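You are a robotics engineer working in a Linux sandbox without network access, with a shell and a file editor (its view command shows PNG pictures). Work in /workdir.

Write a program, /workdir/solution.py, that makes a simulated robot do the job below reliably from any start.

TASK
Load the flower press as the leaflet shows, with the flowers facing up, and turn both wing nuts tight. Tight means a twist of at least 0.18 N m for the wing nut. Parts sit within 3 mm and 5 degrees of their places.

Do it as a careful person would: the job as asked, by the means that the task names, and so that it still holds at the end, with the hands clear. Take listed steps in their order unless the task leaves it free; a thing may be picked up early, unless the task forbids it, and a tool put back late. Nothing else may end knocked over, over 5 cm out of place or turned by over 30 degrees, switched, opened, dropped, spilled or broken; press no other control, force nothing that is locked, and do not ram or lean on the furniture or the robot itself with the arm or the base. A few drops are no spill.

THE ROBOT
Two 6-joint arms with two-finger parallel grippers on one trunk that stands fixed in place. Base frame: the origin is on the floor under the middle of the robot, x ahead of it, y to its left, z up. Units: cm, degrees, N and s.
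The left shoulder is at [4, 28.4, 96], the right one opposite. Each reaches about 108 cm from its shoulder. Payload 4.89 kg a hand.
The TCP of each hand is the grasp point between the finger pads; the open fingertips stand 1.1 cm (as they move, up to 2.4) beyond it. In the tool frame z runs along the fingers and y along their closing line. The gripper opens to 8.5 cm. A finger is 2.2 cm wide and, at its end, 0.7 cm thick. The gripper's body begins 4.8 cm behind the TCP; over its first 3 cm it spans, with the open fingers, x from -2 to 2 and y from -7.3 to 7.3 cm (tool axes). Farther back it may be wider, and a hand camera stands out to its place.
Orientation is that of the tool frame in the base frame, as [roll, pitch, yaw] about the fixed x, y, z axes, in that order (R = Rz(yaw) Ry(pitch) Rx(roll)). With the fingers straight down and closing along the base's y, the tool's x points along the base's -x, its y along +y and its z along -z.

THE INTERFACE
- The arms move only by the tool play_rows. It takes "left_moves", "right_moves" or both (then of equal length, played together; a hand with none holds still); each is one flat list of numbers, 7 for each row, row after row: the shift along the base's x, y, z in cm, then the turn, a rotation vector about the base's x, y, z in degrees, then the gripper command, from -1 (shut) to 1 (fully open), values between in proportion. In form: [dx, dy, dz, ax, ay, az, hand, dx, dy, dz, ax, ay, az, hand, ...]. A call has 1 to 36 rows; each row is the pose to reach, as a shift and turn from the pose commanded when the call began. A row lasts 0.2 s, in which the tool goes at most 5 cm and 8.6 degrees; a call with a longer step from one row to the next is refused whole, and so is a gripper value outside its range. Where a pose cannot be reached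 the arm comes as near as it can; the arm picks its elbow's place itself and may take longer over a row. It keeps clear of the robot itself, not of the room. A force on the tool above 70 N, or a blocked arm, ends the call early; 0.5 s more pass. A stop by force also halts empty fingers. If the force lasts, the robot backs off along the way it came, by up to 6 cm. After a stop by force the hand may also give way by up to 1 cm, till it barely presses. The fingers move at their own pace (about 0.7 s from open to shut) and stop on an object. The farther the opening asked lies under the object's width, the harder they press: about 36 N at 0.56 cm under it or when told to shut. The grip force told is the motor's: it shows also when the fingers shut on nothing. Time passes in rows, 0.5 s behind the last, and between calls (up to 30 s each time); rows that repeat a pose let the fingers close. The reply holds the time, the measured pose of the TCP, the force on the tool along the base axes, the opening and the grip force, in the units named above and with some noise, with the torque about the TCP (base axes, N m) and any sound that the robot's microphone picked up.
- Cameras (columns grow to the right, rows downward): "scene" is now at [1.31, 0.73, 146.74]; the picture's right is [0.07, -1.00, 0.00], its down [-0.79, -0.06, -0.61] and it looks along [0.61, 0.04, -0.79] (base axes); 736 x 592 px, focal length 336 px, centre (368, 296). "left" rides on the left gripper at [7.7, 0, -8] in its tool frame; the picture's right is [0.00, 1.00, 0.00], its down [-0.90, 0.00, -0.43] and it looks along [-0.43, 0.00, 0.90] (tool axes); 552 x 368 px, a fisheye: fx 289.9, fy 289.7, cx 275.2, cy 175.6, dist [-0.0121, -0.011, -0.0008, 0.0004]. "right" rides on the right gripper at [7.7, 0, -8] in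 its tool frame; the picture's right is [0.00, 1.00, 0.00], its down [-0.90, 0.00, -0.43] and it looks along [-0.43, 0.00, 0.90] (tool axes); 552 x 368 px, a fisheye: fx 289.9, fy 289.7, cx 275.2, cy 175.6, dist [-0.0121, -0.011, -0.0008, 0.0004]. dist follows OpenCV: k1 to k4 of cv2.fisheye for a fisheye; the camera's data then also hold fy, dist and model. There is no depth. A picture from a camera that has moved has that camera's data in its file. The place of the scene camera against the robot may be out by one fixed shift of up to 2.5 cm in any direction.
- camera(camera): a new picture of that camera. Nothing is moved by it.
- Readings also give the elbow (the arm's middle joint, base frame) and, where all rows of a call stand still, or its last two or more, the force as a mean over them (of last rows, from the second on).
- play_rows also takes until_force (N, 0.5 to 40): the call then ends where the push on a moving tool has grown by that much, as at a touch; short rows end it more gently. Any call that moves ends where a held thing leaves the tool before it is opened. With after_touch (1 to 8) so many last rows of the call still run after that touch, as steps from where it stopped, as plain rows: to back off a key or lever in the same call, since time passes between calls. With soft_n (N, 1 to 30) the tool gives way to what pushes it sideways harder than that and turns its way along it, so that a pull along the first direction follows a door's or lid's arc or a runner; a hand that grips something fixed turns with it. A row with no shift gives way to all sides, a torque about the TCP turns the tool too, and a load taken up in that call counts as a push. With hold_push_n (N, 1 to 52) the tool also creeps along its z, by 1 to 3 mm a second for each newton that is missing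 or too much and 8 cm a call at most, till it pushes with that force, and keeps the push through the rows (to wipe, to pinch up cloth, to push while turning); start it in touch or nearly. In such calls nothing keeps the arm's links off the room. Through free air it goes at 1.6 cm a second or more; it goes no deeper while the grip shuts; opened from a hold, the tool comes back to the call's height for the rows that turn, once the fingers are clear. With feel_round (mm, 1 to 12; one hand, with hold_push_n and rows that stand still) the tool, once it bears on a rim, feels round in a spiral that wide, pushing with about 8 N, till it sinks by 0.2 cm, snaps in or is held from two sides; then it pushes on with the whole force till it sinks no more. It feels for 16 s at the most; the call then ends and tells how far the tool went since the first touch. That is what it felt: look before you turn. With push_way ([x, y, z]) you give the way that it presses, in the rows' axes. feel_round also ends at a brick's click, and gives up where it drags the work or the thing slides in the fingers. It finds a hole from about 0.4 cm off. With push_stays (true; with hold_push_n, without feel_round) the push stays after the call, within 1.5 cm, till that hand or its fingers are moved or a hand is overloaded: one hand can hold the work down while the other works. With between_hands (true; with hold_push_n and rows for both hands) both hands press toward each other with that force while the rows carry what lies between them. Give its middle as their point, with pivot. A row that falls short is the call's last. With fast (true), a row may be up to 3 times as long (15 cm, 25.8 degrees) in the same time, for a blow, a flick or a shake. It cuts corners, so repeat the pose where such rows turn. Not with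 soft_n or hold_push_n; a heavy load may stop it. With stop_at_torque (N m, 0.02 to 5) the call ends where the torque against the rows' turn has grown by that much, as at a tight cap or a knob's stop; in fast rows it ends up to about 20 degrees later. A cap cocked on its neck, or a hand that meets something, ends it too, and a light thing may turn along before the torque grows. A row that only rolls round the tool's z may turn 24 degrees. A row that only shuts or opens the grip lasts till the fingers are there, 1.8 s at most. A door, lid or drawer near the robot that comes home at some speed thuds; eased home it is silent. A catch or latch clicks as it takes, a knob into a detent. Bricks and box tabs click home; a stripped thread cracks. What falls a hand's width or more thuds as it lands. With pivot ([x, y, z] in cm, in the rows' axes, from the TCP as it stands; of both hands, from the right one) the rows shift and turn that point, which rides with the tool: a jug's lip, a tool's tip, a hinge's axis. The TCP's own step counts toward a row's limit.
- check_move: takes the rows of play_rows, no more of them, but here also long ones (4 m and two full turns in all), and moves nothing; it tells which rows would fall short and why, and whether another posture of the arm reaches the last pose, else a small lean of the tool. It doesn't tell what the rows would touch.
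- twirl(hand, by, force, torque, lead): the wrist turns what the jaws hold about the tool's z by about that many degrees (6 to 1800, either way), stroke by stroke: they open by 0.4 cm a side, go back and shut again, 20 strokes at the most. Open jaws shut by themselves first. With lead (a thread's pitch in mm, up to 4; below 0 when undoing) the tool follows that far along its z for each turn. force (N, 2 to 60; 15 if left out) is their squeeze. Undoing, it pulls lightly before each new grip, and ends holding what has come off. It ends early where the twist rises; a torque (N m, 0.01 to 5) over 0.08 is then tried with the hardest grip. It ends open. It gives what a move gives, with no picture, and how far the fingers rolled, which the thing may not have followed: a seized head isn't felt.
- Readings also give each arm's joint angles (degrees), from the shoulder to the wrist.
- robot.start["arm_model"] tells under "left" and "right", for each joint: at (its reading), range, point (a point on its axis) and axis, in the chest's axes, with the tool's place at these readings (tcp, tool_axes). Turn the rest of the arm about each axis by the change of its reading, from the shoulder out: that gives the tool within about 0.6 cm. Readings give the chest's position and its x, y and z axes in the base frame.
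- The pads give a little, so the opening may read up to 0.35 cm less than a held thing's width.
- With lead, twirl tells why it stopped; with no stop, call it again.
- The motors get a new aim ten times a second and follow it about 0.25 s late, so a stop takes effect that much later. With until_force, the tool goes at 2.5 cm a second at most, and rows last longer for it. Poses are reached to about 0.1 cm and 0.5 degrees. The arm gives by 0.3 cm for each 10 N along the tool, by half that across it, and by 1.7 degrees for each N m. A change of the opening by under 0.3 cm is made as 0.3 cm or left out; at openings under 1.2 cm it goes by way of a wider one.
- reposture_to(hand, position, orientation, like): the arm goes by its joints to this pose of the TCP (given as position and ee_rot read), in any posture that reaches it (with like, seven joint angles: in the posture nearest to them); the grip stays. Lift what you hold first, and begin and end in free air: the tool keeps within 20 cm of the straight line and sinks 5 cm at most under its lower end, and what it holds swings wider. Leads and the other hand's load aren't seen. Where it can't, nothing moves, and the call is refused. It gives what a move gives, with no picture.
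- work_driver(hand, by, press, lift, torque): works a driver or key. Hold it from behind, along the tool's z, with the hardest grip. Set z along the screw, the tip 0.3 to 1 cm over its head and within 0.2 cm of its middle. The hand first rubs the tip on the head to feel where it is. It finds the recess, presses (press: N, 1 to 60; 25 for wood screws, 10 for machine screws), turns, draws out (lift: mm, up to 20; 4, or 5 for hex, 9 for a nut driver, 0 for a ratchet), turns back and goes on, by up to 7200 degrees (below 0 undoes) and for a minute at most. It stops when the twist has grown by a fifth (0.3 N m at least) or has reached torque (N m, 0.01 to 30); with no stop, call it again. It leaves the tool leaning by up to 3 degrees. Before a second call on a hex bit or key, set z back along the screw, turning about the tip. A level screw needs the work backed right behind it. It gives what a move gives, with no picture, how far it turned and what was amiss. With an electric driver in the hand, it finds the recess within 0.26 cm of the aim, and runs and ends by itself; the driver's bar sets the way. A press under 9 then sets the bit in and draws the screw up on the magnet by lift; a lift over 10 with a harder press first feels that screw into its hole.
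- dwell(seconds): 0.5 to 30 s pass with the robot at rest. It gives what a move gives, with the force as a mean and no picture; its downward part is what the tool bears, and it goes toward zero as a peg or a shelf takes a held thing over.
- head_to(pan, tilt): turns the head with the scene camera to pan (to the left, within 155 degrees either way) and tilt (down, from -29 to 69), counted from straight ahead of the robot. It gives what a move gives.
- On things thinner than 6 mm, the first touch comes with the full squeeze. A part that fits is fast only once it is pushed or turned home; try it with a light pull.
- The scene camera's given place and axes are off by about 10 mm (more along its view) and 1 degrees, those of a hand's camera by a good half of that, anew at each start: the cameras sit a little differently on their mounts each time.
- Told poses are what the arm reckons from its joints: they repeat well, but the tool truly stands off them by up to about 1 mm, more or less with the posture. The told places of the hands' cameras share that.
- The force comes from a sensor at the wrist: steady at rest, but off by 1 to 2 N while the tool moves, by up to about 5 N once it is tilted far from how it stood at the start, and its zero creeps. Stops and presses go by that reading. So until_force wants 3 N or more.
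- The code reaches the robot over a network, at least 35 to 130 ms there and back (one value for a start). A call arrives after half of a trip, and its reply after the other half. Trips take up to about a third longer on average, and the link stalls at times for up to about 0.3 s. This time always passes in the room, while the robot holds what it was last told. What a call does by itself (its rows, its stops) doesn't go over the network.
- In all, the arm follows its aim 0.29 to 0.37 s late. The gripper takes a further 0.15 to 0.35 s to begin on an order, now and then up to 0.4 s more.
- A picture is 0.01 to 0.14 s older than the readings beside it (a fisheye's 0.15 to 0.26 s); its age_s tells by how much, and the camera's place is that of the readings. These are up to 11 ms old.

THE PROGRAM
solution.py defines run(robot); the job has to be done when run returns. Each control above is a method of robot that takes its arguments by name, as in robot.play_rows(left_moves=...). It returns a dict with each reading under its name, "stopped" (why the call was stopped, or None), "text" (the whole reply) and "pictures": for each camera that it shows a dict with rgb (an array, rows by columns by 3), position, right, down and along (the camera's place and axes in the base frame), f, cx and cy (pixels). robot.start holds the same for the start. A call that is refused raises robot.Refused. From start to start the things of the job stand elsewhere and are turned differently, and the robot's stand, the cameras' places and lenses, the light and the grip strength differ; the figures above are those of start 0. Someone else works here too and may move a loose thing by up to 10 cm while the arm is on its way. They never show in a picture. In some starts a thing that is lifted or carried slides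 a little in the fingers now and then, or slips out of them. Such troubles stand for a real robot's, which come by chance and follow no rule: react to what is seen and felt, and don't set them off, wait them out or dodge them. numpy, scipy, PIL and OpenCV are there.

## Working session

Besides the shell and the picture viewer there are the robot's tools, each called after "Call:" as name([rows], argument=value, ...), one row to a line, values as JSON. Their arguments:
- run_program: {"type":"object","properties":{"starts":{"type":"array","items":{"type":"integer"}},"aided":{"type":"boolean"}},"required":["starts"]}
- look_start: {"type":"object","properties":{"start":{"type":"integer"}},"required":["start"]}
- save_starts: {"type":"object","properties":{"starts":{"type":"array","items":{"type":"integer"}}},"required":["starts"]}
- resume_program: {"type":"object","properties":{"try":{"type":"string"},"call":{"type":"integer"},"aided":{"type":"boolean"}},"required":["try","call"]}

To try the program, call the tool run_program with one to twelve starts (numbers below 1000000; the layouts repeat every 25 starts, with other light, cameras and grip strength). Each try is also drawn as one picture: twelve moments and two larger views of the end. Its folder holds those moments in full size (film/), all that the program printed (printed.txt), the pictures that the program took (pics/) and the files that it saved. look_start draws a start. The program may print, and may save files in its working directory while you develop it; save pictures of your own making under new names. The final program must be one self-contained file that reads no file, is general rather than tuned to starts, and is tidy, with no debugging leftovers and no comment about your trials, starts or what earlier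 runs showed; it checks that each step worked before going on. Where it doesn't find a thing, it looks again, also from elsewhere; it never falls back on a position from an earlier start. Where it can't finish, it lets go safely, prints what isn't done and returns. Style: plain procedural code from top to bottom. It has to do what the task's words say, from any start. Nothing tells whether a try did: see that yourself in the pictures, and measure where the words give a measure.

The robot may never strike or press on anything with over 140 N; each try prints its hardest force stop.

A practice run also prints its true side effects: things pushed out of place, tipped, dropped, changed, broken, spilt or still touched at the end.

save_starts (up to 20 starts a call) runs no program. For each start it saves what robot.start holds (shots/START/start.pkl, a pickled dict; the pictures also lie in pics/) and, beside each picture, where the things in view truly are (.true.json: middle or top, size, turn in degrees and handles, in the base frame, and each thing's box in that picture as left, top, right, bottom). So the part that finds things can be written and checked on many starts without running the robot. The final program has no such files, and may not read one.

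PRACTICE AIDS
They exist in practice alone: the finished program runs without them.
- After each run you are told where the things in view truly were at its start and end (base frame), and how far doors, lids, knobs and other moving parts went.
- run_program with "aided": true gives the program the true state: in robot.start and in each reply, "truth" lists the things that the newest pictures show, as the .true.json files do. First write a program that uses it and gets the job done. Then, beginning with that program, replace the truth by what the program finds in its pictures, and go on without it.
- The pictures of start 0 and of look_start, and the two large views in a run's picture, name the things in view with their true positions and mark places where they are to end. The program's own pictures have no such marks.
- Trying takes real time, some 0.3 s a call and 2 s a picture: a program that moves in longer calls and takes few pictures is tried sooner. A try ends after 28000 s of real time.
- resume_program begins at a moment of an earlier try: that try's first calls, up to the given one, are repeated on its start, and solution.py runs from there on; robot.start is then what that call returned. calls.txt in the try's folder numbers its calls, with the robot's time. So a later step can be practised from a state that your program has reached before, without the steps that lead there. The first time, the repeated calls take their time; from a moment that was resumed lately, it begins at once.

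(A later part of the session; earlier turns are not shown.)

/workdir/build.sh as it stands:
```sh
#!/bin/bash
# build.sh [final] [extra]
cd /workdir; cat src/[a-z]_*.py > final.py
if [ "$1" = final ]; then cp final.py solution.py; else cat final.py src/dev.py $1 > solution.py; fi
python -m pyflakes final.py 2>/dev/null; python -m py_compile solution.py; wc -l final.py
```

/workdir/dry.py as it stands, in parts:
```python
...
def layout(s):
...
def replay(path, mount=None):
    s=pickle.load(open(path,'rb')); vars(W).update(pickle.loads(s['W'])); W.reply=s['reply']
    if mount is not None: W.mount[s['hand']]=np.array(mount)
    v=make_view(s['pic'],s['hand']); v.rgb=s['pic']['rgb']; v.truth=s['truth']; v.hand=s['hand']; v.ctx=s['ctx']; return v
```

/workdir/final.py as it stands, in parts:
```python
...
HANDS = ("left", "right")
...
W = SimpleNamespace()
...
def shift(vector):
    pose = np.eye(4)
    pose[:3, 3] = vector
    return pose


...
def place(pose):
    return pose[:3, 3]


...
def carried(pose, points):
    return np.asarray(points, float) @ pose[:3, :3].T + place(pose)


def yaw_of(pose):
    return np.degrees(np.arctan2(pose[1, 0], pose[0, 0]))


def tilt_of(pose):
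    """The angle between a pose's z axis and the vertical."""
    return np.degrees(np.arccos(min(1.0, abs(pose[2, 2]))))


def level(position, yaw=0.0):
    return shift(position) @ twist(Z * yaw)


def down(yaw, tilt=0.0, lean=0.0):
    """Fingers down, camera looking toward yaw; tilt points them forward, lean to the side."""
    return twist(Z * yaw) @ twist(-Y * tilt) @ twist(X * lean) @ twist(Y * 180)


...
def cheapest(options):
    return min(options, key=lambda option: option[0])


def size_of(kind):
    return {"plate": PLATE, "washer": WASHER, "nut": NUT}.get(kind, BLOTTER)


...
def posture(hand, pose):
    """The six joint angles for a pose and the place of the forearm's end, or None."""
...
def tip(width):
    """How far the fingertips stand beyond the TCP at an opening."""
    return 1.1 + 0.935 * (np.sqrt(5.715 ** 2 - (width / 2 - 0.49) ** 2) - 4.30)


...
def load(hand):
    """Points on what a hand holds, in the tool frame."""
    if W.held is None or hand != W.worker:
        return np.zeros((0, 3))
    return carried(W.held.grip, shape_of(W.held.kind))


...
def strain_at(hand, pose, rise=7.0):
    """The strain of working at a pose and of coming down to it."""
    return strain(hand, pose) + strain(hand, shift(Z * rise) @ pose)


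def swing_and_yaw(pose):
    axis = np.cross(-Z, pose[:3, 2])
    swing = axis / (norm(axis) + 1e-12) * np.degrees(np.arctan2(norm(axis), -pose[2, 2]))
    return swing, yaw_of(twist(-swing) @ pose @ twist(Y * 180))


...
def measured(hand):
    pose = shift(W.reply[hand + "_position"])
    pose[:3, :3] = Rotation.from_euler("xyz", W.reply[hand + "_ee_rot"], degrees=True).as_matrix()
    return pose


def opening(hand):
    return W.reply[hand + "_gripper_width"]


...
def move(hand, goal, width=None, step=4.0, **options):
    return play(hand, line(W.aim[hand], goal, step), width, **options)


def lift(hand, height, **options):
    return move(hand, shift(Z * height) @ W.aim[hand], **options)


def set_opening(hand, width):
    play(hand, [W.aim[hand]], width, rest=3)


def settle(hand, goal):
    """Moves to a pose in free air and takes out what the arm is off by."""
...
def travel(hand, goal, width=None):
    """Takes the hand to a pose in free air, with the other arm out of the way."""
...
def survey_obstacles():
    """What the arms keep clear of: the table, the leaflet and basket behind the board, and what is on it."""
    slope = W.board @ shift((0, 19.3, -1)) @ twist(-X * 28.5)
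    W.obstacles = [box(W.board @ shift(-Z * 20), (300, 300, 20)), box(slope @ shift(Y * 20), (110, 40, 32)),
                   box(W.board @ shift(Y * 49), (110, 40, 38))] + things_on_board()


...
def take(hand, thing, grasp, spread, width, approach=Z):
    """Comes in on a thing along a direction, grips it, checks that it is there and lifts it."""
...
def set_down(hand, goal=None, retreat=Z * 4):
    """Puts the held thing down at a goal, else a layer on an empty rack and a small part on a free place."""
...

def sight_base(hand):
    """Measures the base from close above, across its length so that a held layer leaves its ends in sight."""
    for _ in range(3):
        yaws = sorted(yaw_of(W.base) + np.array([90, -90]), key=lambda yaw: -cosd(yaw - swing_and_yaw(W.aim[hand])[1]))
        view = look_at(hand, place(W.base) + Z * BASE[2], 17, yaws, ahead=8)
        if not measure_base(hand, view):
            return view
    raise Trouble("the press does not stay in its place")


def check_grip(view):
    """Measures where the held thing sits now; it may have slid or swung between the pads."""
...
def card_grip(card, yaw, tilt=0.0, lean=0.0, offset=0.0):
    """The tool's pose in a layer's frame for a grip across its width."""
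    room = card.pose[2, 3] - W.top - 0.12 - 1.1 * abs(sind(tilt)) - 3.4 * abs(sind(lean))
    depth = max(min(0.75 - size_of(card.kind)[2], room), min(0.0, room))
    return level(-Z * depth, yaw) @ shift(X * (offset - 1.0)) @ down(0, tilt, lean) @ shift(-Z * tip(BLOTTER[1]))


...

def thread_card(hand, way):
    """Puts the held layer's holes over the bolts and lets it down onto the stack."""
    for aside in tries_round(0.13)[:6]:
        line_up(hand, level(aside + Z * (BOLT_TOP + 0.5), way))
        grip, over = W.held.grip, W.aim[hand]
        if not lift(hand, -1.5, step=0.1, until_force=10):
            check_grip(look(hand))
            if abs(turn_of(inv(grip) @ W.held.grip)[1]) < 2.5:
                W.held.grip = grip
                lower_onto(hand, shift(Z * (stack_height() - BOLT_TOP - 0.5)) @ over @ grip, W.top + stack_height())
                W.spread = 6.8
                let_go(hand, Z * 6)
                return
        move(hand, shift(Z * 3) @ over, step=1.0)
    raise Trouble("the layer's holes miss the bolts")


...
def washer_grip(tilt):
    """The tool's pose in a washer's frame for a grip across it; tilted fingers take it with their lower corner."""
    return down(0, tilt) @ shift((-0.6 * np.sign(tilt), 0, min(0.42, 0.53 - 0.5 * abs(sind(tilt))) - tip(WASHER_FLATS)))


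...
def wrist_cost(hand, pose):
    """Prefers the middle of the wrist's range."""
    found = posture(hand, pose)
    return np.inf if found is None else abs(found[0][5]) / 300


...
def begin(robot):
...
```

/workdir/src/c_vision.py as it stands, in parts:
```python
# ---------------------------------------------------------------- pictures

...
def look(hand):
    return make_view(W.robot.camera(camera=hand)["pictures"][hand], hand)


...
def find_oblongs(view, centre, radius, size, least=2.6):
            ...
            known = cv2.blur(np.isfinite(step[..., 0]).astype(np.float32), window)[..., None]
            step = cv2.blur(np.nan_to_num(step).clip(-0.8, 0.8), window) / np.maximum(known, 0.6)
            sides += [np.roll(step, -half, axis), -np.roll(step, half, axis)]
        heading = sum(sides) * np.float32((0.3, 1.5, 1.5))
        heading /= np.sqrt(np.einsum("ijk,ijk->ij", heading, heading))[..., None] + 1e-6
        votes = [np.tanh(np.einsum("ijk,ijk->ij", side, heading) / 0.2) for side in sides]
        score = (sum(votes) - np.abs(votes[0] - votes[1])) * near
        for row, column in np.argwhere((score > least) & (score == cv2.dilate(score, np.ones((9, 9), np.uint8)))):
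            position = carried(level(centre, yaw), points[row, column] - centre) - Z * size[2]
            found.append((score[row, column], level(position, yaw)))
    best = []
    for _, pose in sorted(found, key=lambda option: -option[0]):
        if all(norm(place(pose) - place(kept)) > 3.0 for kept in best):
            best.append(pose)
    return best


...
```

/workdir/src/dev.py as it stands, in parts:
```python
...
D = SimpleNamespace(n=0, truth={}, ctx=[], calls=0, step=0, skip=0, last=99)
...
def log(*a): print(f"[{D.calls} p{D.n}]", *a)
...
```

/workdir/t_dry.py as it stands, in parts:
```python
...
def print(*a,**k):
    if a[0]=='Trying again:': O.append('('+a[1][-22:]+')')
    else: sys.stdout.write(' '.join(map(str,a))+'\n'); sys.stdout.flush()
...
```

```bash
cd /workdir && cat > x_flat.py <<'E'
def tr(name): return [t for t in D.truth if t['name']==name]
def _run(robot):
    begin(robot); D.truth=robot.start['truth']; h='right'; mode=MODES[round(robot.start['pictures']['left']['f'],1),round(robot.start['pictures']['right']['f'],1)]
    pl=tr('press plate')[0]; W.board=level((*pl['centre'][:2],75),pl['yaw'])@shift((-26.5,4.1,0))
    b=tr('press base')[0]; W.base=level((*b['centre'][:2],75),b['yaw'])
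    W.loose=[SimpleNamespace(kind='nut',pose=shift(np.array(t['centre'])-Z*.8)) for t in tr('wing nut')]+[SimpleNamespace(kind='plate',pose=W.board@shift((26.5,-4.1,1)))]; fixed=list(W.loose); survey_obstacles()
    def probe(pose,depth=1.0):
        settle(h,shift(Z*.5)@pose); t=move(h,shift(-Z*depth)@pose,step=0.06,until_force=4); p=measured(h); move(h,shift(Z*.5)@pose); return p,t
    def touch(p,width):
        g=level((*p[:2],75),0)@down(0)@shift(-Z*tip(width)); travel(h,shift(Z*1.5)@g,width)
        z=probe(g)[0][2,3]-tip(opening(h)); log('touch',width,round(z,3)); lift(h,2); return z
    spot=carried(W.board,(14,-11,0)); z0=touch(spot,2.2); by=yaw_of(W.board)
    def now(name,c): return min(tr(name),key=lambda t:norm(np.array(t['centre'])-c))
    def attempt(g,ask,spread,name,c):
        travel(h,shift(Z*2.5)@g,spread); settle(h,shift(Z*.3)@g); settle(h,g); z=measured(h)[2,3]; f0=W.reply[h+'_force'][2]; set_opening(h,ask)
        m=f"tilt {tilt_of(g):.0f} dz {z-g[2,3]:.2f} ask {ask} -> w{opening(h)} f{W.reply[h+'_gripper_force']} rise {measured(h)[2,3]-z:.2f} F{f0} {W.reply[h+'_force'][2]}"
        try:
            lift(h,0.8); look(h); t=now(name,c); log(m,'| lifted',opening(h),W.reply[h+'_gripper_force'],t['centre'],t['tilt'],t['yaw']); move(h,shift(Z*.05)@g)
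        except Trouble as e: log(m,e)
        with suppress(Trouble): set_opening(h,spread+.3)
        lift(h,2); look(h)
        return np.array(now(name,c)['centre'])
    if mode==0:
        edge=W.base@shift((0,0,1.8)); yaw=cheapest((strain_at(h,edge@down(a))+wrist_cost(h,edge@down(a)),a) for a in (0,180))[1]
        travel(h,shift(Z*9)@edge@down(yaw),8.0); w=opening(h)
        for d in np.arange(-.2,.75,.1):
            g=edge@shift(Y*(4-d-w/2))@down(yaw)@shift(-Z*tip(w))
            if d<-.15: travel(h,shift(Z*2)@g,8.0)
        set_opening(h,3.0); w=opening(h); 
        for d in np.arange(-1.0,.5,.1):
            pass
        # one finger beside the base's long edge, the other high over nothing is impossible: use the plate's edge with a wide hand
        edge=W.board@shift((26.5,-4.1,2.2)); yaw=cheapest((strain_at(h,edge@down(a))+wrist_cost(h,edge@down(a)),a) for a in (0,180))[1]
        travel(h,shift(Z*5)@edge@down(yaw),6.6); w=opening(h)
        for d in np.arange(-.2,.75,.1):
            g=edge@shift(Y*(w/2-2.7+d))@down(yaw)@shift(-Z*tip(w)); p,t=probe(g,.8); look(h) if d>.65 else 0
            log(f"overlap {d:.1f} touch {t} tips {p[2,3]-tip(w)-z0-2.2:.2f} side {(inv(g)@p)[1,3]:.2f} {now('press plate',place(edge))['centre']}")
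    if mode==1:
        w=SimpleNamespace(kind='washer',pose=level(carried(W.board,(22.5,-12,.8)),by+90+22.5),lost=False)
        take(h,w,w.pose@washer_grip(0),3.2,2.05)
        set_down(h,level(spot,0)); W.loose=list(fixed); survey_obstacles(); look(h); c=np.array(now('washer',spot)['centre']); log(now('washer',spot))
        for tilt,ask,fwd in ((45,1.4,0),(60,1.4,0),(60,1.9,0),(70,1.4,0),(70,1.9,0),(70,1.4,.3)):
            y0=now('washer',c)['yaw']+22.5
            def pose(yaw): return level((*c[:2],z0+.03),yaw)@shift(X*fwd)@down(0,tilt)@shift((1.1,0,-tip(2.05)))
            cost,yaw=cheapest((strain_at(h,pose(y),3),y) for y in y0+np.arange(0,360,45)); log(tilt,cost,yaw)
            if np.isfinite(cost):
                g=pose(yaw); travel(h,shift(Z*2.5)@g,2.05); p,t=probe(shift(-3*g[:3,2]*(1,1,0))@g); dz=p[2,3]-g[2,3]; log('floor',t,round(dz,2)); lift(h,1.5)
                c=attempt(shift(Z*(dz+.03))@g,ask,2.8,'washer',c)
    if mode==2:
        card=SimpleNamespace(kind='blue',pose=W.board@shift((26.5,4.3,1)),lost=False)
        take(h,card,card.pose@card_grip(card,180),7.2,5.4); goal=W.board@level((11.7,-6,0),-90)
        set_down(h,goal); W.loose=list(fixed); survey_obstacles(); yaw=swing_and_yaw(W.aim[h])[1]; look(h); c=np.array(now('blue flower blotter',place(goal))['centre']); log(c)
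        for tilt,ask in ((0,4.6),(0,5.15),(20,4.6),(35,4.6),(50,4.6),(50,5.15)):
            def pose(yaw,t): return level((*c[:2],z0+.03),yaw)@down(0,t)@shift((1.1*np.sign(t),0,-tip(5.4)))
            y0=now('blue flower blotter',c)['yaw']
            cost,g=cheapest((strain_at(h,pose(y,t),3),pose(y,t)) for y in (y0,y0+180) for t in (tilt,-tilt)); log(tilt,cost)
            if np.isfinite(cost): c=attempt(g,ask,6.0,'blue flower blotter',c)
E
python - <<'E'
import pickle
m={}
for k,s in enumerate((0,25,50)):
    p=pickle.load(open(f'/workdir/shots/{s}/start.pkl','rb'))['pictures']; m[round(p['left']['f'],1),round(p['right']['f'],1)]=k
open('/workdir/x_flat.py','a').write(f'MODES={m}\n'); print(m)
s=open('/workdir/x_flat.py').read()
a=s.index("        edge=W.base@shift((0,0,1.8))"); b=s.index("        edge=W.board@shift((26.5,-4.1,2.2))")
open('/workdir/x_flat.py','w').write(s[:a]+s[b:])
E
./build.sh x_flat.py
```

```text
{(289.9, 289.9): 2}
1779 final.py
```

```bash
cd /workdir && python - <<'E'
import pickle
m={}
for k,s in enumerate((0,25,50)):
    p=pickle.load(open(f'/workdir/shots/{s}/start.pkl','rb'))['pictures']; m[tuple(round(float(x),1) for x in p['scene']['position'])]=k
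s=open('x_flat.py').read()
s=s.replace("MODES[round(robot.start['pictures']['left']['f'],1),round(robot.start['pictures']['right']['f'],1)]","MODES[min(MODES,key=lambda k:norm(np.array(k)-robot.start['pictures']['scene']['position']))]")
open('x_flat.py','w').write(s+f'MODES={m}\n'); print(m)
E
./build.sh x_flat.py
```

```text
{(1.3, 0.7, 146.7): 0, (2.1, 0.1, 147.7): 1, (1.3, 1.7, 146.8): 2}
1779 final.py
```

Call:
run_program(starts=[0,25,50], aided=true)

```text
start 0: the program ran to its end; ended at 99 s after 46 calls; force stops 0; side effects: none; picture: runs/035_start0/film.png
truly, at the start (base frame, cm): press base middle [68.2, 9.6, 78.2], turned -107.0 degrees; pink flower blotter middle [43.4, 20.1, 76.2], turned -45.0 degrees; plain blotter middle [49.3, 26.0, 76.2], turned -45.0 degrees; blue flower blotter middle [86.8, -11.4, 76.2], turned -45.0 degrees; plain blotter middle [37.5, 14.1, 76.2], turned -45.0 degrees; yellow flower blotter middle [55.3, 32.0, 76.3], turned -45.0 degrees; plain blotter middle [92.8, -5.5, 76.3], turned -45.0 degrees; press plate middle [80.9, -17.4, 76.6], turned -45.0 degrees; washer middle [72.5, -20.1, 75.9], turned -45.0 degrees; washer middle [78.1, -25.8, 75.9], turned -45.0 degrees; wing nut middle [56.2, 2.5, 75.9], turned -45.0 degrees; wing nut middle [63.3, -4.6, 75.9], turned -45.0 degrees; flower pressing board middle [65.1, 4.3, 75.1], turned -45.0 degrees; grey silicone mat middle [72.9, 8.9, 74.1], turned -135.0 degrees; stencil wallet middle [77.4, 49.9, 90.7], turned -135.0 degrees; cling film box middle [67.8, 60.0, 93.2], turned -135.0 degrees
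truly, at the end (base frame, cm): press base middle [68.2, 9.5, 78.2], turned -107.0 degrees; pink flower blotter middle [43.4, 20.1, 76.2], turned -45.0 degrees; plain blotter middle [49.3, 26.0, 76.2], turned -45.0 degrees; blue flower blotter middle [86.8, -11.4, 76.2], turned -45.0 degrees; plain blotter middle [37.5, 14.1, 76.2], turned -45.0 degrees; yellow flower blotter middle [55.3, 32.0, 76.3], turned -45.0 degrees; plain blotter middle [92.8, -5.5, 76.3], turned -45.0 degrees; press plate middle [80.9, -17.4, 76.6], turned -45.0 degrees; washer middle [72.5, -20.1, 75.9], turned -45.0 degrees; washer middle [78.1, -25.8, 75.9], turned -45.0 degrees; wing nut middle [56.2, 2.5, 75.9], turned -45.0 degrees; wing nut middle [63.3, -4.6, 75.9], turned -45.0 degrees; flower pressing board middle [65.1, 4.3, 75.1], turned -45.0 degrees; grey silicone mat middle [72.9, 8.9, 74.1], turned -135.0 degrees; large blue mat middle [96.5, -39.2, 74.0], turned -141.0 degrees; large blue mat middle [109.1, -12.9, 74.0], turned -138.0 degrees
[5 p0] touch 2.2 74.97
[10 p0] overlap -0.2 touch False tips -0.75 side 0.02 [80.9, -17.4, 76.6]
[13 p0] overlap -0.1 touch False tips -0.79 side 0.04 [80.9, -17.4, 76.6]
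[16 p0] overlap 0.0 touch False tips -0.77 side -0.01 [80.9, -17.4, 76.6]
[20 p0] overlap 0.1 touch True tips -0.11 side -0.03 [80.9, -17.4, 76.6]
[25 p0] overlap 0.2 touch True tips -0.03 side 0.03 [80.9, -17.4, 76.6]
[29 p0] overlap 0.3 touch True tips -0.01 side 0.02 [80.9, -17.4, 76.6]
[32 p0] overlap 0.4 touch True tips -0.00 side -0.01 [80.9, -17.4, 76.6]
[36 p0] overlap 0.5 touch True tips -0.05 side -0.06 [80.9, -17.4, 76.6]
[39 p0] overlap 0.6 touch True tips 0.01 side 0.06 [80.9, -17.4, 76.6]
[46 p1] overlap 0.7 touch True tips -0.01 side 0.01 [80.9, -17.4, 76.6]
[46 p1] real time 122 cpu 1

start 25: the program ran to its end; ended at 40 s after 20 calls; force stops 0; side effects: none; picture: runs/035_start25/film.png
truly, at the start (base frame, cm): press base middle [68.2, 9.6, 78.2], turned -107.0 degrees; pink flower blotter middle [43.4, 20.1, 76.2], turned -45.0 degrees; plain blotter middle [49.3, 26.0, 76.2], turned -45.0 degrees; blue flower blotter middle [86.8, -11.4, 76.2], turned -45.0 degrees; plain blotter middle [37.5, 14.1, 76.2], turned -45.0 degrees; yellow flower blotter middle [55.3, 32.0, 76.3], turned -45.0 degrees; plain blotter middle [92.8, -5.5, 76.3], turned -45.0 degrees; press plate middle [80.9, -17.4, 76.6], turned -45.0 degrees; washer middle [72.5, -20.1, 75.9], turned -45.0 degrees; washer middle [78.1, -25.8, 75.9], turned -45.0 degrees; wing nut middle [56.2, 2.5, 75.9], turned -45.0 degrees; wing nut middle [63.3, -4.6, 75.9], turned -45.0 degrees; flower pressing board middle [65.1, 4.3, 75.1], turned -45.0 degrees; grey silicone mat middle [72.9, 8.9, 74.1], turned -135.0 degrees; stencil wallet middle [77.4, 49.9, 90.7], turned -135.0 degrees; flower press leaflet middle [91.5, 19.4, 87.4], turned -45.0 degrees
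truly, at the end (base frame, cm): press base middle [68.2, 9.6, 78.2], turned -107.0 degrees; pink flower blotter middle [43.4, 20.1, 76.2], turned -45.0 degrees; plain blotter middle [49.3, 26.0, 76.2], turned -45.0 degrees; blue flower blotter middle [86.8, -11.4, 76.2], turned -45.0 degrees; plain blotter middle [37.5, 14.1, 76.2], turned -45.0 degrees; yellow flower blotter middle [55.3, 32.0, 76.3], turned -45.0 degrees; plain blotter middle [92.8, -5.5, 76.3], turned -45.0 degrees; press plate middle [80.9, -17.4, 76.6], turned -45.0 degrees; washer middle [67.2, -13.4, 75.1], turned -113.0 degrees; washer middle [78.1, -25.8, 75.9], turned -45.0 degrees; wing nut middle [56.2, 2.5, 75.9], turned -45.0 degrees; wing nut middle [63.3, -4.6, 75.9], turned -45.0 degrees; flower pressing board middle [65.1, 4.3, 75.1], turned -45.0 degrees; grey silicone mat middle [72.9, 8.9, 74.1], turned -135.0 degrees; cling film box middle [67.8, 60.0, 93.2], turned -135.0 degrees; transfer tape roll middle [70.3, 72.1, 90.7], turned -135.0 degrees
[5 p0] touch 2.2 74.98
[11 p0] take right washer w2.0 f27.3 tilt 0 q[7.0, 40.0, 0.0, 87.0, 127.0, 90.0, -60.0]
[20 p1] {'name': 'washer', 'centre': [67.2, -13.4, 75.1], 'size': [2.2, 2.2, 0.2], 'yaw': -113.0, 'tilt': 0, 'foot_top_z': [75.0, 75.2]}
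[20 p1] 45 inf -90.5
[20 p1] 60 inf -90.5
[20 p1] 60 inf -90.5
[20 p1] 70 inf -90.5
[20 p1] 70 inf -90.5
[20 p1] 70 inf -90.5
[20 p1] real time 57 cpu 1

start 50: the program crashed; ended at 87 s after 47 calls; force stops 0; side effects: fp board is still touched; picture: runs/035_start50/film.png
truly, at the start (base frame, cm): press base middle [68.2, 9.5, 78.2], turned -107.0 degrees; pink flower blotter middle [43.4, 20.1, 76.2], turned -45.0 degrees; plain blotter middle [49.4, 26.0, 76.2], turned -45.0 degrees; blue flower blotter middle [86.8, -11.5, 76.2], turned -45.0 degrees; plain blotter middle [37.5, 14.1, 76.2], turned -45.0 degrees; yellow flower blotter middle [55.3, 32.0, 76.3], turned -45.0 degrees; plain blotter middle [92.8, -5.5, 76.3], turned -45.0 degrees; press plate middle [80.9, -17.4, 76.6], turned -45.0 degrees; washer middle [72.5, -20.2, 75.9], turned -45.0 degrees; washer middle [78.1, -25.8, 75.9], turned -45.0 degrees; wing nut middle [56.2, 2.5, 75.9], turned -45.0 degrees; wing nut middle [63.3, -4.6, 75.9], turned -45.0 degrees; flower pressing board middle [65.1, 4.2, 75.1], turned -45.0 degrees; grey silicone mat middle [72.9, 8.9, 74.1], turned -135.0 degrees; stencil wallet middle [77.5, 49.9, 90.7], turned -135.0 degrees
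truly, at the end (base frame, cm): press base middle [68.2, 9.5, 78.2], turned -107.0 degrees; pink flower blotter middle [43.4, 20.1, 76.2], turned -45.0 degrees; plain blotter middle [49.4, 26.0, 76.2], turned -45.0 degrees; blue flower blotter middle [69.2, -8.3, 75.2], turned -135.0 degrees; plain blotter middle [37.5, 14.1, 76.2], turned -45.0 degrees; yellow flower blotter middle [55.3, 32.0, 76.3], turned -45.0 degrees; plain blotter middle [92.8, -5.5, 76.3], turned -45.0 degrees; press plate middle [80.9, -17.4, 76.6], turned -45.0 degrees; washer middle [72.5, -20.1, 75.9], turned -45.0 degrees; washer middle [78.2, -25.8, 75.9], turned -45.0 degrees; wing nut middle [56.2, 2.5, 75.9], turned -45.0 degrees; wing nut middle [63.3, -4.6, 75.9], turned -45.0 degrees; flower pressing board middle [65.1, 4.2, 75.1], turned -45.0 degrees; grey silicone mat middle [72.9, 8.9, 74.1], turned -135.0 degrees; cling film box middle [67.8, 60.0, 93.2], turned -135.0 degrees; flower press leaflet middle [91.6, 19.4, 87.4], turned -45.0 degrees
[5 p0] touch 2.2 75.089
[11 p0] take right blue w5.4 f32.3 tilt 0 q[11.0, 63.0, 0.0, 42.0, 105.0, 90.0, -124.0]
[17 p1] [69.1 -8.3 75.2]
[17 p1] 0 0.0
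[26 p2] tilt 0 dz 0.00 ask 4.6 -> w5.4 f32.1 rise 0.02 F0.6 0.6 | lifted 5.4 32.0 [69.1, -8.3, 75.9] 0 -135.0
[30 p3] 0 0.0
[36 p4] tilt 0 dz -0.04 ask 5.15 -> w5.4 f18.7 rise 0.05 F0.4 0.8 | lifted 5.4 18.4 [69.1, -8.3, 76.0] 0 -135.0
[40 p5] 20 0.0
[47 p5] STOP stopped in row 3 (right hand): the held thing left the tool; the commanded pose is now the measured one
[47 p5] real time 163 cpu 1
Traceback (most recent call last):
  File "solution.py", line 1857, in run
    try: _run(Spy(robot))
         ~~~~^^^^^^^^^^^^
  File "solution.py", line 1907, in _run
    if np.isfinite(cost): c=attempt(g,ask,6.0,'blue flower blotter',c)
                            ~~~~~~~^^^^^^^^^^^^^^^^^^^^^^^^^^^^^^^^^^^
  File "solution.py", line 1874, in attempt
    travel(h,shift(Z*2.5)@g,spread); settle(h,shift(Z*.3)@g); settle(h,g); z=measured(h)[2,3]; f0=W.reply[h+'_force'][2]; set_opening(h,ask)
                                                              ~~~~~~^^^^^
  File "solution.py", line 376, in settle
    move(hand, goal)
    ~~~~^^^^^^^^^^^^
  File "solution.py", line 355, in move
    return play(hand, line(W.aim[hand], goal, step), width, **options)
  File "solution.py", line 350, in play
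    raise Trouble(stopped or f"the {hand} arm fell short")
<run_path>.Trouble: stopped in row 3 (right hand): the held thing left the tool; the commanded pose is now the measured one
```

```bash
cd /workdir && cat > t_t.py <<'E'
exec(open('dry.py').read())
th,B,cards,base=layout(0); W.board,W.base=B,base; survey_obstacles(); print(W.arm['right'].limits)
for c in (carried(B,(14,-11,0)),carried(B,(20,-5,0)),carried(B,(26,5,0))):
  print(c)
  for h in HANDS:
    for tilt in (30,45,55,65,75):
        print(h,tilt,' '.join(f"{strain_at(h,level(c,y)@down(0,tilt)@shift((-1.1,0,-tip(2.05))),3):4.1f}" for y in range(-180,180,20)))
c=carried(B,(14,-11,0))
for y in range(-180,180,30):
    r=posture('right',level(c,y)@down(0,55)@shift((-1.1,0,-tip(2.05)))); print(y,None if r is None else r[0].round())
E
python t_t.py
```

```text
[[-170.  170.]
 [ -95.  112.]
 [   2.  164.]
 [ -66.  273.]
 [-170.  170.]
 [-175.  175.]]
[ 67.18212844 -13.44020203  75.        ]
left 30  inf  0.2  0.0  0.0  0.3  1.6  0.0  0.0  0.0  0.0  0.0  0.0  0.0  0.7  inf  inf  inf  inf
left 45  inf  inf  1.8  1.8  inf  inf  1.8  1.8  1.8  1.8  2.7  2.9  2.0  inf  inf  inf  inf  inf
left 55  inf  inf  inf  inf  inf  inf  inf  inf  inf  inf  inf  inf  inf  inf  inf  inf  inf  inf
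left 65  inf  inf  inf  inf  inf  inf  inf  inf  inf  inf  inf  inf  inf  inf  inf  inf  inf  inf
left 75  inf  inf  inf  inf  inf  inf  inf  inf  inf  inf  inf  inf  inf  inf  inf  inf  inf  inf
right 30  1.4  inf  0.0  0.0  0.3  1.6  0.0  0.0  0.0  0.0  0.0  0.0  0.0  0.0  0.0  0.0  0.0  0.0
right 45  inf  inf  2.2  1.8  inf  inf  1.8  1.8  1.8  1.8  1.8  1.8  1.8  1.8  1.8  1.8  1.8  1.8
right 55  inf  inf  inf  inf  inf  inf  inf  inf  inf  inf  inf  inf  inf  inf  inf  inf  inf  inf
right 65  inf  inf  inf  inf  inf  inf  inf  inf  inf  inf  inf  inf  inf  inf  inf  inf  inf  inf
right 75  inf  inf  inf  inf  inf  inf  inf  inf  inf  inf  inf  inf  inf  inf  inf  inf  inf  inf
[ 75.66740982 -13.44020203  75.        ]
left 30  inf  inf  inf  0.0  0.0  0.0  0.0  0.0  0.0  0.0  0.0  0.0  2.8  inf  inf  inf  inf  inf
left 45  inf  inf  inf  1.8  1.8  1.8  inf  1.8  1.8  1.8  1.8  1.8  inf  inf  inf  inf  inf  inf
left 55  inf  inf  inf  inf  inf  inf  inf  inf  inf  inf  inf  inf  inf  inf  inf  inf  inf  inf
left 65  inf  inf  inf  inf  inf  inf  inf  inf  inf  inf  inf  inf  inf  inf  inf  inf  inf  inf
left 75  inf  inf  inf  inf  inf  inf  inf  inf  inf  inf  inf  inf  inf  inf  inf  inf  inf  inf
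right 30  1.6  inf  0.0  0.0  0.0  0.0  0.0  0.0  0.0  0.0  0.0  0.0  0.0  0.0  0.0  0.0  0.0  0.0
right 45  inf  inf  inf  inf  1.8  1.8  inf  1.8  1.8  1.8  1.8  1.8  1.8  1.8  1.8  1.8  1.8  5.6
right 55  inf  inf  inf  inf  inf  inf  inf  inf  inf  inf  inf  inf  inf  inf  inf  inf  inf  inf
right 65  inf  inf  inf  inf  inf  inf  inf  inf  inf  inf  inf  inf  inf  inf  inf  inf  inf  inf
right 75  inf  inf  inf  inf  inf  inf  inf  inf  inf  inf  inf  inf  inf  inf  inf  inf  inf  inf
[ 86.98111832 -10.6117749   75.        ]
left 30  inf  inf  inf  inf  inf  0.0  0.0  0.0  0.0  0.0  0.5  inf  inf  inf  inf  inf  inf  inf
left 45  inf  inf  inf  inf  3.3  1.8  1.8  inf  inf  1.8  1.8  inf  inf  inf  inf  inf  inf  inf
left 55  inf  inf  inf  inf  inf  inf  inf  inf  inf  inf  inf  inf  inf  inf  inf  inf  inf  inf
left 65  inf  inf  inf  inf  inf  inf  inf  inf  inf  inf  inf  inf  inf  inf  inf  inf  inf  inf
left 75  inf  inf  inf  inf  inf  inf  inf  inf  inf  inf  inf  inf  inf  inf  inf  inf  inf  inf
right 30  inf  inf  inf  inf  inf  0.4  0.0  0.0  0.0  0.0  0.0  0.0  0.0  0.0  0.0  0.2  inf  inf
right 45  inf  inf  inf  inf  inf  5.9  1.8  1.8  1.8  1.8  1.8  1.8  1.8  1.8  1.8  inf  inf  inf
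right 55  inf  inf  inf  inf  inf  inf  inf  inf  inf  inf  inf  inf  inf  inf  inf  inf  inf  inf
right 65  inf  inf  inf  inf  inf  inf  inf  inf  inf  inf  inf  inf  inf  inf  inf  inf  inf  inf
right 75  inf  inf  inf  inf  inf  inf  inf  inf  inf  inf  inf  inf  inf  inf  inf  inf  inf  inf
-180 [  10.   78.   21.   44.   82. -174.]
-150 None
-120 [ 24.  72.  34.  56. 119. 157.]
-90 [ 29.  59.  64.  87. 136. 134.]
-60 [ 32.  52.  90. 139. 145.  93.]
-30 [ 29.  53. 105. 195. 135.  44.]
0 [ 20.  53. 116. 222. 106.  12.]
30 [  6.  52. 121. 225.  71. -14.]
60 [ -4.  49. 117. 199.  43. -49.]
90 [  -6.   45.  104.  141.   35. -100.]
120 [  -3.   52.   78.   92.   46. -138.]
150 [   3.   64.   50.   64.   63. -159.]
```

```bash
cd /workdir && sed -i 's/down(0,tilt)@shift((-1.1/down(0,-tilt)@shift((1.1/' t_t.py && python t_t.py | sed -n '7,39p' && python - <<'E'
s=open('/workdir/x_flat.py').read()
s=s.replace("@shift(X*fwd)@down(0,tilt)@shift((1.1,0,-tip(2.05)))","@shift(X*fwd)@down(0,-tilt)@shift((1.1,0,-tip(2.05)))").replace("1.1*np.sign(t)","-1.1*np.sign(t)")
s=s.replace("p,t=probe(shift(-3*g[:3,2]*(1,1,0))@g)","p,t=probe(shift(-2.5*g[:3,2]*(1,1,0))@g)")
s=s.replace("if mode==1:","if mode<2:").replace("if mode==0:","if mode==7:").replace("((45,1.4,0),(60,1.4,0),(60,1.9,0),(70,1.4,0),(70,1.9,0),(70,1.4,.3))","(((45,1.4,0),(45,1.9,0),(55,1.4,0),(55,1.9,0),(30,1.9,0)),((65,1.4,0),(65,1.9,0),(75,1.4,0),(75,1.9,0),(60,1.4,.3)))[mode]")
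s=s.replace("((0,4.6),(0,5.15),(20,4.6),(35,4.6),(50,4.6),(50,5.15))","((20,4.6),(35,4.6),(0.1,4.6),(0.2,4.6),(0.15,5.15))").replace("def pose(yaw,t): return level((*c[:2],z0+.03),yaw)@down(0,t)@shift((-1.1*np.sign(t),0,-tip(5.4)))","def pose(yaw,t): return level((*c[:2],z0+(.03 if tilt>1 else tilt)),yaw)@down(0,t)@shift((-1.1*np.sign(t),0,-tip(5.4)))")
open('/workdir/x_flat.py','w').write(s)
E
./build.sh x_flat.py
```

```text
[ 67.18212844 -13.44020203  75.        ]
left 30  0.0  0.0  0.0  0.0  0.7  inf  inf  inf  inf  inf  0.2  0.0  0.0  0.0  0.0  0.0  inf  0.8
left 45  0.0  0.9  1.0  0.2  inf  inf  inf  inf  inf  inf  inf  0.0  0.0  0.0  0.0  0.0  inf  1.0
left 55  1.1  1.7  1.9  1.2  inf  inf  inf  inf  inf  inf  inf  0.0  0.0  1.1  inf  0.9  inf  2.8
left 65  inf  inf  3.1  5.6  inf  inf  inf  inf  inf  inf  inf  4.2  0.5  inf  inf  inf  inf  inf
left 75  inf  inf  inf  inf  inf  inf  inf  inf  inf  inf  inf  inf  inf  inf  inf  inf  inf  inf
right 30  0.5  inf  0.0  0.0  0.0  0.0  0.0  0.0  0.0  0.0  0.0  0.0  0.0  0.0  0.0  0.0  0.0  0.0
right 45  0.7  inf  0.0  0.0  0.0  0.0  0.0  0.0  0.0  0.0  0.0  0.0  0.0  0.0  0.0  0.0  0.0  0.0
right 55  2.4  inf  0.8  0.0  0.0  0.0  0.0  0.0  0.0  2.0  inf  3.6  0.0  1.1  inf  0.0  0.0  0.3
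right 65  inf  inf  inf  inf  0.5  0.5  0.5  0.5  2.2  inf  inf  inf  inf  inf  inf  0.5  inf  inf
right 75  inf  inf  inf  inf  inf  inf  inf  inf  inf  inf  inf  inf  inf  inf  inf  inf  inf  inf
[ 75.66740982 -13.44020203  75.        ]
left 30  0.0  0.0  0.0  2.8  inf  inf  inf  inf  inf  inf  inf  inf  0.0  0.0  0.0  0.0  1.4  1.4
left 45  0.0  0.0  0.0  inf  inf  inf  inf  inf  inf  inf  inf  inf  0.0  0.0  0.0  0.0  1.6  1.6
left 55  0.8  0.0  0.0  inf  inf  inf  inf  inf  inf  inf  inf  inf  0.0  0.0  0.6  1.3  inf  inf
left 65  inf  inf  0.8  inf  inf  inf  inf  inf  inf  inf  inf  inf  1.4  inf  inf  inf  inf  inf
left 75  inf  inf  inf  inf  inf  inf  inf  inf  inf  inf  inf  inf  inf  inf  inf  inf  inf  inf
right 30  0.9  1.7  0.0  0.0  0.0  0.0  0.0  0.0  0.0  0.0  0.0  0.0  0.0  0.0  0.0  0.0  0.0  0.0
right 45  1.1  inf  0.0  0.0  0.0  0.0  0.0  0.0  3.8  inf  inf  inf  inf  0.0  0.0  0.0  0.0  0.0
right 55  2.9  inf  0.8  0.0  0.0  0.0  0.0  0.6  inf  inf  inf  inf  inf  1.0  0.0  0.7  0.0  0.6
right 65  inf  inf  inf  inf  0.5  0.5  0.5  inf  inf  inf  inf  inf  inf  inf  0.5  inf  inf  inf
right 75  inf  inf  inf  inf  inf  inf  inf  inf  inf  inf  inf  inf  inf  inf  inf  inf  inf  inf
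[ 86.98111832 -10.6117749   75.        ]
left 30  0.0  0.5  inf  inf  inf  inf  inf  inf  inf  inf  inf  inf  inf  inf  0.0  0.0  0.4  inf
left 45  0.0  0.0  inf  inf  inf  inf  inf  inf  inf  inf  inf  inf  inf  1.5  0.0  0.0  inf  inf
left 55  1.0  0.0  inf  inf  inf  inf  inf  inf  inf  inf  inf  inf  inf  inf  1.5  inf  inf  inf
left 65  inf  inf  inf  inf  inf  inf  inf  inf  inf  inf  inf  inf  inf  inf  inf  inf  inf  inf
left 75  inf  inf  inf  inf  inf  inf  inf  inf  inf  inf  inf  inf  inf  inf  inf  inf  inf  inf
right 30  0.9  inf  0.0  0.0  0.0  0.0  0.2  inf  inf  inf  inf  inf  inf  inf  0.4  0.0  0.0  0.0
right 45  1.2  inf  0.0  0.0  0.0  0.0  inf  inf  inf  inf  inf  inf  inf  inf  4.0  0.0  0.0  0.0
right 55  2.9  inf  0.9  0.0  0.0  0.0  inf  inf  inf  inf  inf  inf  inf  inf  inf  0.4  inf  0.6
right 65  inf  inf  inf  inf  0.5  0.5  inf  inf  inf  inf  inf  inf  inf  inf  inf  inf  inf  inf
right 75  inf  inf  inf  inf  inf  inf  inf  inf  inf  inf  inf  inf  inf  inf  inf  inf  inf  inf
1779 final.py
```

Call:
run_program(starts=[0,25,50], aided=true)

```text
start 0: the program ran to its end; ended at 165 s after 99 calls; force stops 0; side effects: none; picture: runs/036_start0/film.png
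truly, at the start (base frame, cm): press base middle [68.2, 9.6, 78.2], turned -107.0 degrees; pink flower blotter middle [43.4, 20.1, 76.2], turned -45.0 degrees; plain blotter middle [49.3, 26.0, 76.2], turned -45.0 degrees; blue flower blotter middle [86.8, -11.4, 76.2], turned -45.0 degrees; plain blotter middle [37.5, 14.1, 76.2], turned -45.0 degrees; yellow flower blotter middle [55.3, 32.0, 76.3], turned -45.0 degrees; plain blotter middle [92.8, -5.5, 76.3], turned -45.0 degrees; press plate middle [80.9, -17.4, 76.6], turned -45.0 degrees; washer middle [72.5, -20.1, 75.9], turned -45.0 degrees; washer middle [78.1, -25.8, 75.9], turned -45.0 degrees; wing nut middle [56.2, 2.5, 75.9], turned -45.0 degrees; wing nut middle [63.3, -4.6, 75.9], turned -45.0 degrees; flower pressing board middle [65.1, 4.3, 75.1], turned -45.0 degrees; grey silicone mat middle [72.9, 8.9, 74.1], turned -135.0 degrees; stencil wallet middle [77.4, 49.9, 90.7], turned -135.0 degrees; cling film box middle [67.8, 60.0, 93.2], turned -135.0 degrees
truly, at the end (base frame, cm): press base middle [68.2, 9.5, 78.2], turned -107.0 degrees; pink flower blotter middle [43.4, 20.1, 76.2], turned -45.0 degrees; plain blotter middle [49.3, 26.0, 76.2], turned -45.0 degrees; blue flower blotter middle [86.8, -11.4, 76.2], turned -45.0 degrees; plain blotter middle [37.5, 14.1, 76.2], turned -45.0 degrees; yellow flower blotter middle [55.3, 32.0, 76.3], turned -45.0 degrees; plain blotter middle [92.8, -5.5, 76.3], turned -45.0 degrees; press plate middle [80.9, -17.4, 76.6], turned -45.0 degrees; washer middle [67.2, -13.5, 75.1], turned -112.0 degrees; washer middle [78.1, -25.8, 75.9], turned -45.0 degrees; wing nut middle [56.2, 2.5, 75.9], turned -45.0 degrees; wing nut middle [63.3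, -4.6, 75.9], turned -45.0 degrees; flower pressing board middle [65.1, 4.3, 75.1], turned -45.0 degrees; grey silicone mat middle [72.9, 8.9, 74.1], turned -135.0 degrees; cling film box middle [67.8, 60.0, 93.2], turned -135.0 degrees; transfer tape roll middle [70.3, 72.1, 90.7], turned -135.0 degrees
[5 p0] touch 2.2 74.97
[11 p0] take right washer w1.99 f36.5 tilt 0 q[7.0, 40.0, 0.0, 87.0, 127.0, 90.0, -60.0]
[17 p1] {'name': 'washer', 'centre': [67.2, -13.5, 75.1], 'size': [2.2, 2.2, 0.2], 'yaw': -112.0, 'tilt': 0, 'foot_top_z': [75.0, 75.2]}
[17 p1] 45 0.0 -89.5
[21 p1] floor True -0.05
[28 p2] tilt 45 dz -0.02 ask 1.4 -> w2.03 f34.7 rise 0.02 F-1.4 -1.3 | lifted 2.03 34.8 [67.2, -13.5, 75.9] 0 -112.0
[32 p3] 45 0.0 -89.5
[36 p3] floor True -0.05
[45 p4] tilt 45 dz -0.04 ask 1.9 -> w2.03 f4.2 rise 0.03 F-0.8 -0.5 | lifted 2.03 4.0 [67.2, -13.5, 75.9] 0 -112.0
[49 p5] 55 0.0 -89.5
[53 p5] floor True -0.04
[63 p6] tilt 55 dz 0.01 ask 1.4 -> w2.03 f35.8 rise 0.01 F-1.2 -1.0 | lifted 2.03 36.1 [67.2, -13.5, 75.8] 0 -112.0
[67 p7] 55 0.0 -89.5
[71 p7] floor True -0.05
[78 p8] tilt 55 dz -0.01 ask 1.9 -> w2.03 f4.8 rise 0.01 F-1.3 -1.3 | lifted 2.03 4.3 [67.2, -13.5, 75.8] 0 -112.0
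[82 p9] 30 0.0 -89.5
[87 p9] floor True -0.04
[95 p10] tilt 30 dz 0.01 ask 1.9 -> w1.99 f2.0 rise 0.01 F-0.7 -0.3 | lifted 1.99 1.8 [67.2, -13.5, 75.8] 0 -112.0
[99 p11] real time 264 cpu 2

start 25: the program ran to its end; ended at 109 s after 64 calls; force stops 0; side effects: none; picture: runs/036_start25/film.png
truly, at the start (base frame, cm): press base middle [68.2, 9.6, 78.2], turned -107.0 degrees; pink flower blotter middle [43.4, 20.1, 76.2], turned -45.0 degrees; plain blotter middle [49.3, 26.0, 76.2], turned -45.0 degrees; blue flower blotter middle [86.8, -11.4, 76.2], turned -45.0 degrees; plain blotter middle [37.5, 14.1, 76.2], turned -45.0 degrees; yellow flower blotter middle [55.3, 32.0, 76.3], turned -45.0 degrees; plain blotter middle [92.8, -5.5, 76.3], turned -45.0 degrees; press plate middle [80.9, -17.4, 76.6], turned -45.0 degrees; washer middle [72.5, -20.1, 75.9], turned -45.0 degrees; washer middle [78.1, -25.8, 75.9], turned -45.0 degrees; wing nut middle [56.2, 2.5, 75.9], turned -45.0 degrees; wing nut middle [63.3, -4.6, 75.9], turned -45.0 degrees; flower pressing board middle [65.1, 4.3, 75.1], turned -45.0 degrees; grey silicone mat middle [72.9, 8.9, 74.1], turned -135.0 degrees; stencil wallet middle [77.4, 49.9, 90.7], turned -135.0 degrees; flower press leaflet middle [91.5, 19.4, 87.4], turned -45.0 degrees
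truly, at the end (base frame, cm): press base middle [68.2, 9.5, 78.2], turned -107.0 degrees; pink flower blotter middle [43.4, 20.1, 76.2], turned -45.0 degrees; plain blotter middle [49.3, 26.0, 76.2], turned -45.0 degrees; blue flower blotter middle [86.8, -11.4, 76.2], turned -45.0 degrees; plain blotter middle [37.5, 14.1, 76.2], turned -45.0 degrees; yellow flower blotter middle [55.3, 32.0, 76.3], turned -45.0 degrees; plain blotter middle [92.8, -5.5, 76.3], turned -45.0 degrees; press plate middle [80.9, -17.4, 76.6], turned -45.0 degrees; washer middle [67.1, -13.4, 75.1], turned -113.0 degrees; washer middle [78.1, -25.8, 75.9], turned -45.0 degrees; wing nut middle [56.2, 2.5, 75.9], turned -45.0 degrees; wing nut middle [63.3, -4.6, 75.9], turned -45.0 degrees; flower pressing board middle [65.1, 4.3, 75.1], turned -45.0 degrees; grey silicone mat middle [72.9, 8.9, 74.1], turned -135.0 degrees; cling film box middle [67.8, 60.0, 93.2], turned -135.0 degrees; transfer tape roll middle [70.3, 72.1, 90.7], turned -135.0 degrees
[5 p0] touch 2.2 74.98
[12 p0] take right washer w2.05 f27.0 tilt 0 q[7.0, 40.0, 0.0, 87.0, 127.0, 90.0, -60.0]
[18 p1] {'name': 'washer', 'centre': [67.2, -13.4, 75.1], 'size': [2.2, 2.2, 0.2], 'yaw': -113.0, 'tilt': 0, 'foot_top_z': [75.0, 75.2]}
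[18 p1] 65 0.4645486689311298 -90.5
[22 p1] floor True -0.02
[30 p2] tilt 65 dz -0.02 ask 1.4 -> w2.05 f15.5 rise 0.01 F-0.4 -0.2 | lifted 2.05 15.6 [67.1, -13.4, 75.9] 0 -113.0
[34 p3] 65 0.4645486689311298 -90.5
[38 p3] floor True -0.04
[45 p4] tilt 65 dz -0.01 ask 1.9 -> w2.05 f27.2 rise 0.00 F-0.3 -0.3 | lifted 2.05 26.8 [67.1, -13.4, 75.8] 0 -113.0
[49 p5] 75 inf -90.5
[49 p5] 75 inf -90.5
[49 p5] 60 0.0 -90.5
[53 p5] floor True -0.05
[60 p6] tilt 60 dz 0.03 ask 1.4 -> w2.0 f15.7 rise 0.01 F-0.5 -0.6 | lifted 2.0 15.6 [67.1, -13.4, 75.8] 0 -113.0
[64 p7] real time 166 cpu 1

start 50: the program ran to its end; ended at 121 s after 75 calls; force stops 0; side effects: none; picture: runs/036_start50/film.png
truly, at the start (base frame, cm): press base middle [68.2, 9.5, 78.2], turned -107.0 degrees; pink flower blotter middle [43.4, 20.1, 76.2], turned -45.0 degrees; plain blotter middle [49.4, 26.0, 76.2], turned -45.0 degrees; blue flower blotter middle [86.8, -11.5, 76.2], turned -45.0 degrees; plain blotter middle [37.5, 14.1, 76.2], turned -45.0 degrees; yellow flower blotter middle [55.3, 32.0, 76.3], turned -45.0 degrees; plain blotter middle [92.8, -5.5, 76.3], turned -45.0 degrees; press plate middle [80.9, -17.4, 76.6], turned -45.0 degrees; washer middle [72.5, -20.2, 75.9], turned -45.0 degrees; washer middle [78.1, -25.8, 75.9], turned -45.0 degrees; wing nut middle [56.2, 2.5, 75.9], turned -45.0 degrees; wing nut middle [63.3, -4.6, 75.9], turned -45.0 degrees; flower pressing board middle [65.1, 4.2, 75.1], turned -45.0 degrees; grey silicone mat middle [72.9, 8.9, 74.1], turned -135.0 degrees; stencil wallet middle [77.5, 49.9, 90.7], turned -135.0 degrees
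truly, at the end (base frame, cm): press base middle [68.2, 9.5, 78.2], turned -107.0 degrees; pink flower blotter middle [43.4, 20.1, 76.2], turned -45.0 degrees; plain blotter middle [49.4, 26.0, 76.2], turned -45.0 degrees; blue flower blotter middle [69.1, -8.3, 75.2], turned -135.0 degrees; plain blotter middle [37.5, 14.1, 76.2], turned -45.0 degrees; yellow flower blotter middle [55.3, 32.0, 76.3], turned -45.0 degrees; plain blotter middle [92.8, -5.5, 76.3], turned -45.0 degrees; press plate middle [80.9, -17.4, 76.6], turned -45.0 degrees; washer middle [72.5, -20.2, 75.9], turned -45.0 degrees; washer middle [78.1, -25.8, 75.9], turned -45.0 degrees; wing nut middle [56.2, 2.5, 75.9], turned -45.0 degrees; wing nut middle [63.3, -4.6, 75.9], turned -45.0 degrees; flower pressing board middle [65.1, 4.2, 75.1], turned -45.0 degrees; grey silicone mat middle [72.9, 8.9, 74.1], turned -135.0 degrees; cling film box middle [67.8, 60.0, 93.2], turned -135.0 degrees; flower press leaflet middle [91.6, 19.4, 87.4], turned -45.0 degrees
[5 p0] touch 2.2 75.089
[11 p0] take right blue w5.4 f32.3 tilt 0 q[11.0, 63.0, 0.0, 42.0, 105.0, 90.0, -124.0]
[18 p1] [69.1 -8.3 75.2]
[18 p1] 20 0.0
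[28 p2] tilt 20 dz 0.01 ask 4.6 -> w5.4 f32.2 rise 0.02 F0.4 0.4 | lifted 5.4 31.6 [69.0, -8.3, 75.9] 0 -135.0
[32 p3] 35 0.0
[39 p4] tilt 35 dz 0.01 ask 4.6 -> w5.4 f32.3 rise 0.01 F0.6 0.6 | lifted 5.4 32.4 [69.1, -8.3, 76.0] 0 -135.0
[43 p5] 0.1 0.0
[49 p6] tilt 0 dz 0.01 ask 4.6 -> w5.4 f32.4 rise 0.02 F0.8 0.8 | lifted 5.4 32.4 [69.1, -8.3, 76.0] 0 -135.0
[53 p7] 0.2 0.0
[59 p8] tilt 0 dz 0.06 ask 4.6 -> w4.63 f0.9 rise 0.26 F-0.1 6.6 | lifted 4.61 0.1 [69.1, -8.3, 75.2] 0 -135.0
[63 p9] 0.15 0.0
[71 p10] tilt 0 dz -0.02 ask 5.15 -> w5.4 f18.2 rise 0.01 F0.8 0.7 | lifted 5.4 18.1 [69.0, -8.3, 76.0] 0 -135.0
[75 p11] real time 192 cpu 2
```

```bash
cd /workdir && cat > t_g.py <<'E'
exec(open('dry.py').read())
import glob
if len(sys.argv)>1: exec(open(sys.argv[1]).read())
rows=[]
for f in sorted(glob.glob('runs/032*/p*.pkl')+glob.glob('runs/027_start18/p*.pkl')):
    s=pickle.load(open(f,'rb'))
    if 'thread_card' not in s['ctx']: continue
    v=replay(f); g=W.held.grip
    try: check_grip(v)
    except Trouble as e: print(f,e); continue
    r=W.held.grip; p=v.tool@r; t=min([t for t in v.truth if 'blotter' in t['name'] or 'plate' in t['name']],key=lambda t:norm(np.array(t['centre'])-place(p)))
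    c=carried(p,Z*size_of(W.held.kind)[2]/2); e=carried(inv(p),t['centre'])-Z*size_of(W.held.kind)[2]/2; et=tilt_of(p)-t['tilt']
    rows.append([*e,et])
    if abs(e[0])>.12 or abs(e[2])>.25 or abs(et)>1.2: print(f[5:],W.held.kind,'sight_base' in s['ctx'],e.round(2),round(tilt_of(p),1),t['tilt'])
rows=np.array(rows); print(len(rows),rows.mean(0).round(2),rows.std(0).round(2))
E
python t_g.py
```

```text
032_start100/p045.pkl plate False [ 0.23 -0.01  0.04] 0.2 0
032_start102/p037.pkl yellow True [ 0.06 -0.05 -0.13] 1.2 0
032_start102/p046.pkl plate True [-0.04 -0.03 -0.16] 1.5 0
032_start103/p031.pkl blue False [ 0.16 -0.06 -0.05] 0.2 0
032_start103/p046.pkl plate True [ 0.28 -0.02  0.08] 0.1 0
032_start105/p021.pkl pink False [-0.12  0.02 -0.06] 0.4 1
032_start105/p024.pkl pink True [-0.13 -0.02  0.03] 0.7 1
032_start105/p050.pkl plate True [ 0.18 -0.06  0.14] 0.4 0
032_start106/p023.pkl pink False [ 0.04 -0.03 -0.27] 0.1 0
032_start106/p046.pkl plain True [ 0.17 -0.06  0.07] 15.7 16
032_start110/p031.pkl blue False [ 0.17 -0.04 -0.11] 0.1 0
113 [ 0.01  0.01 -0.02  0.03] [0.07 0.05 0.08 0.47]
```

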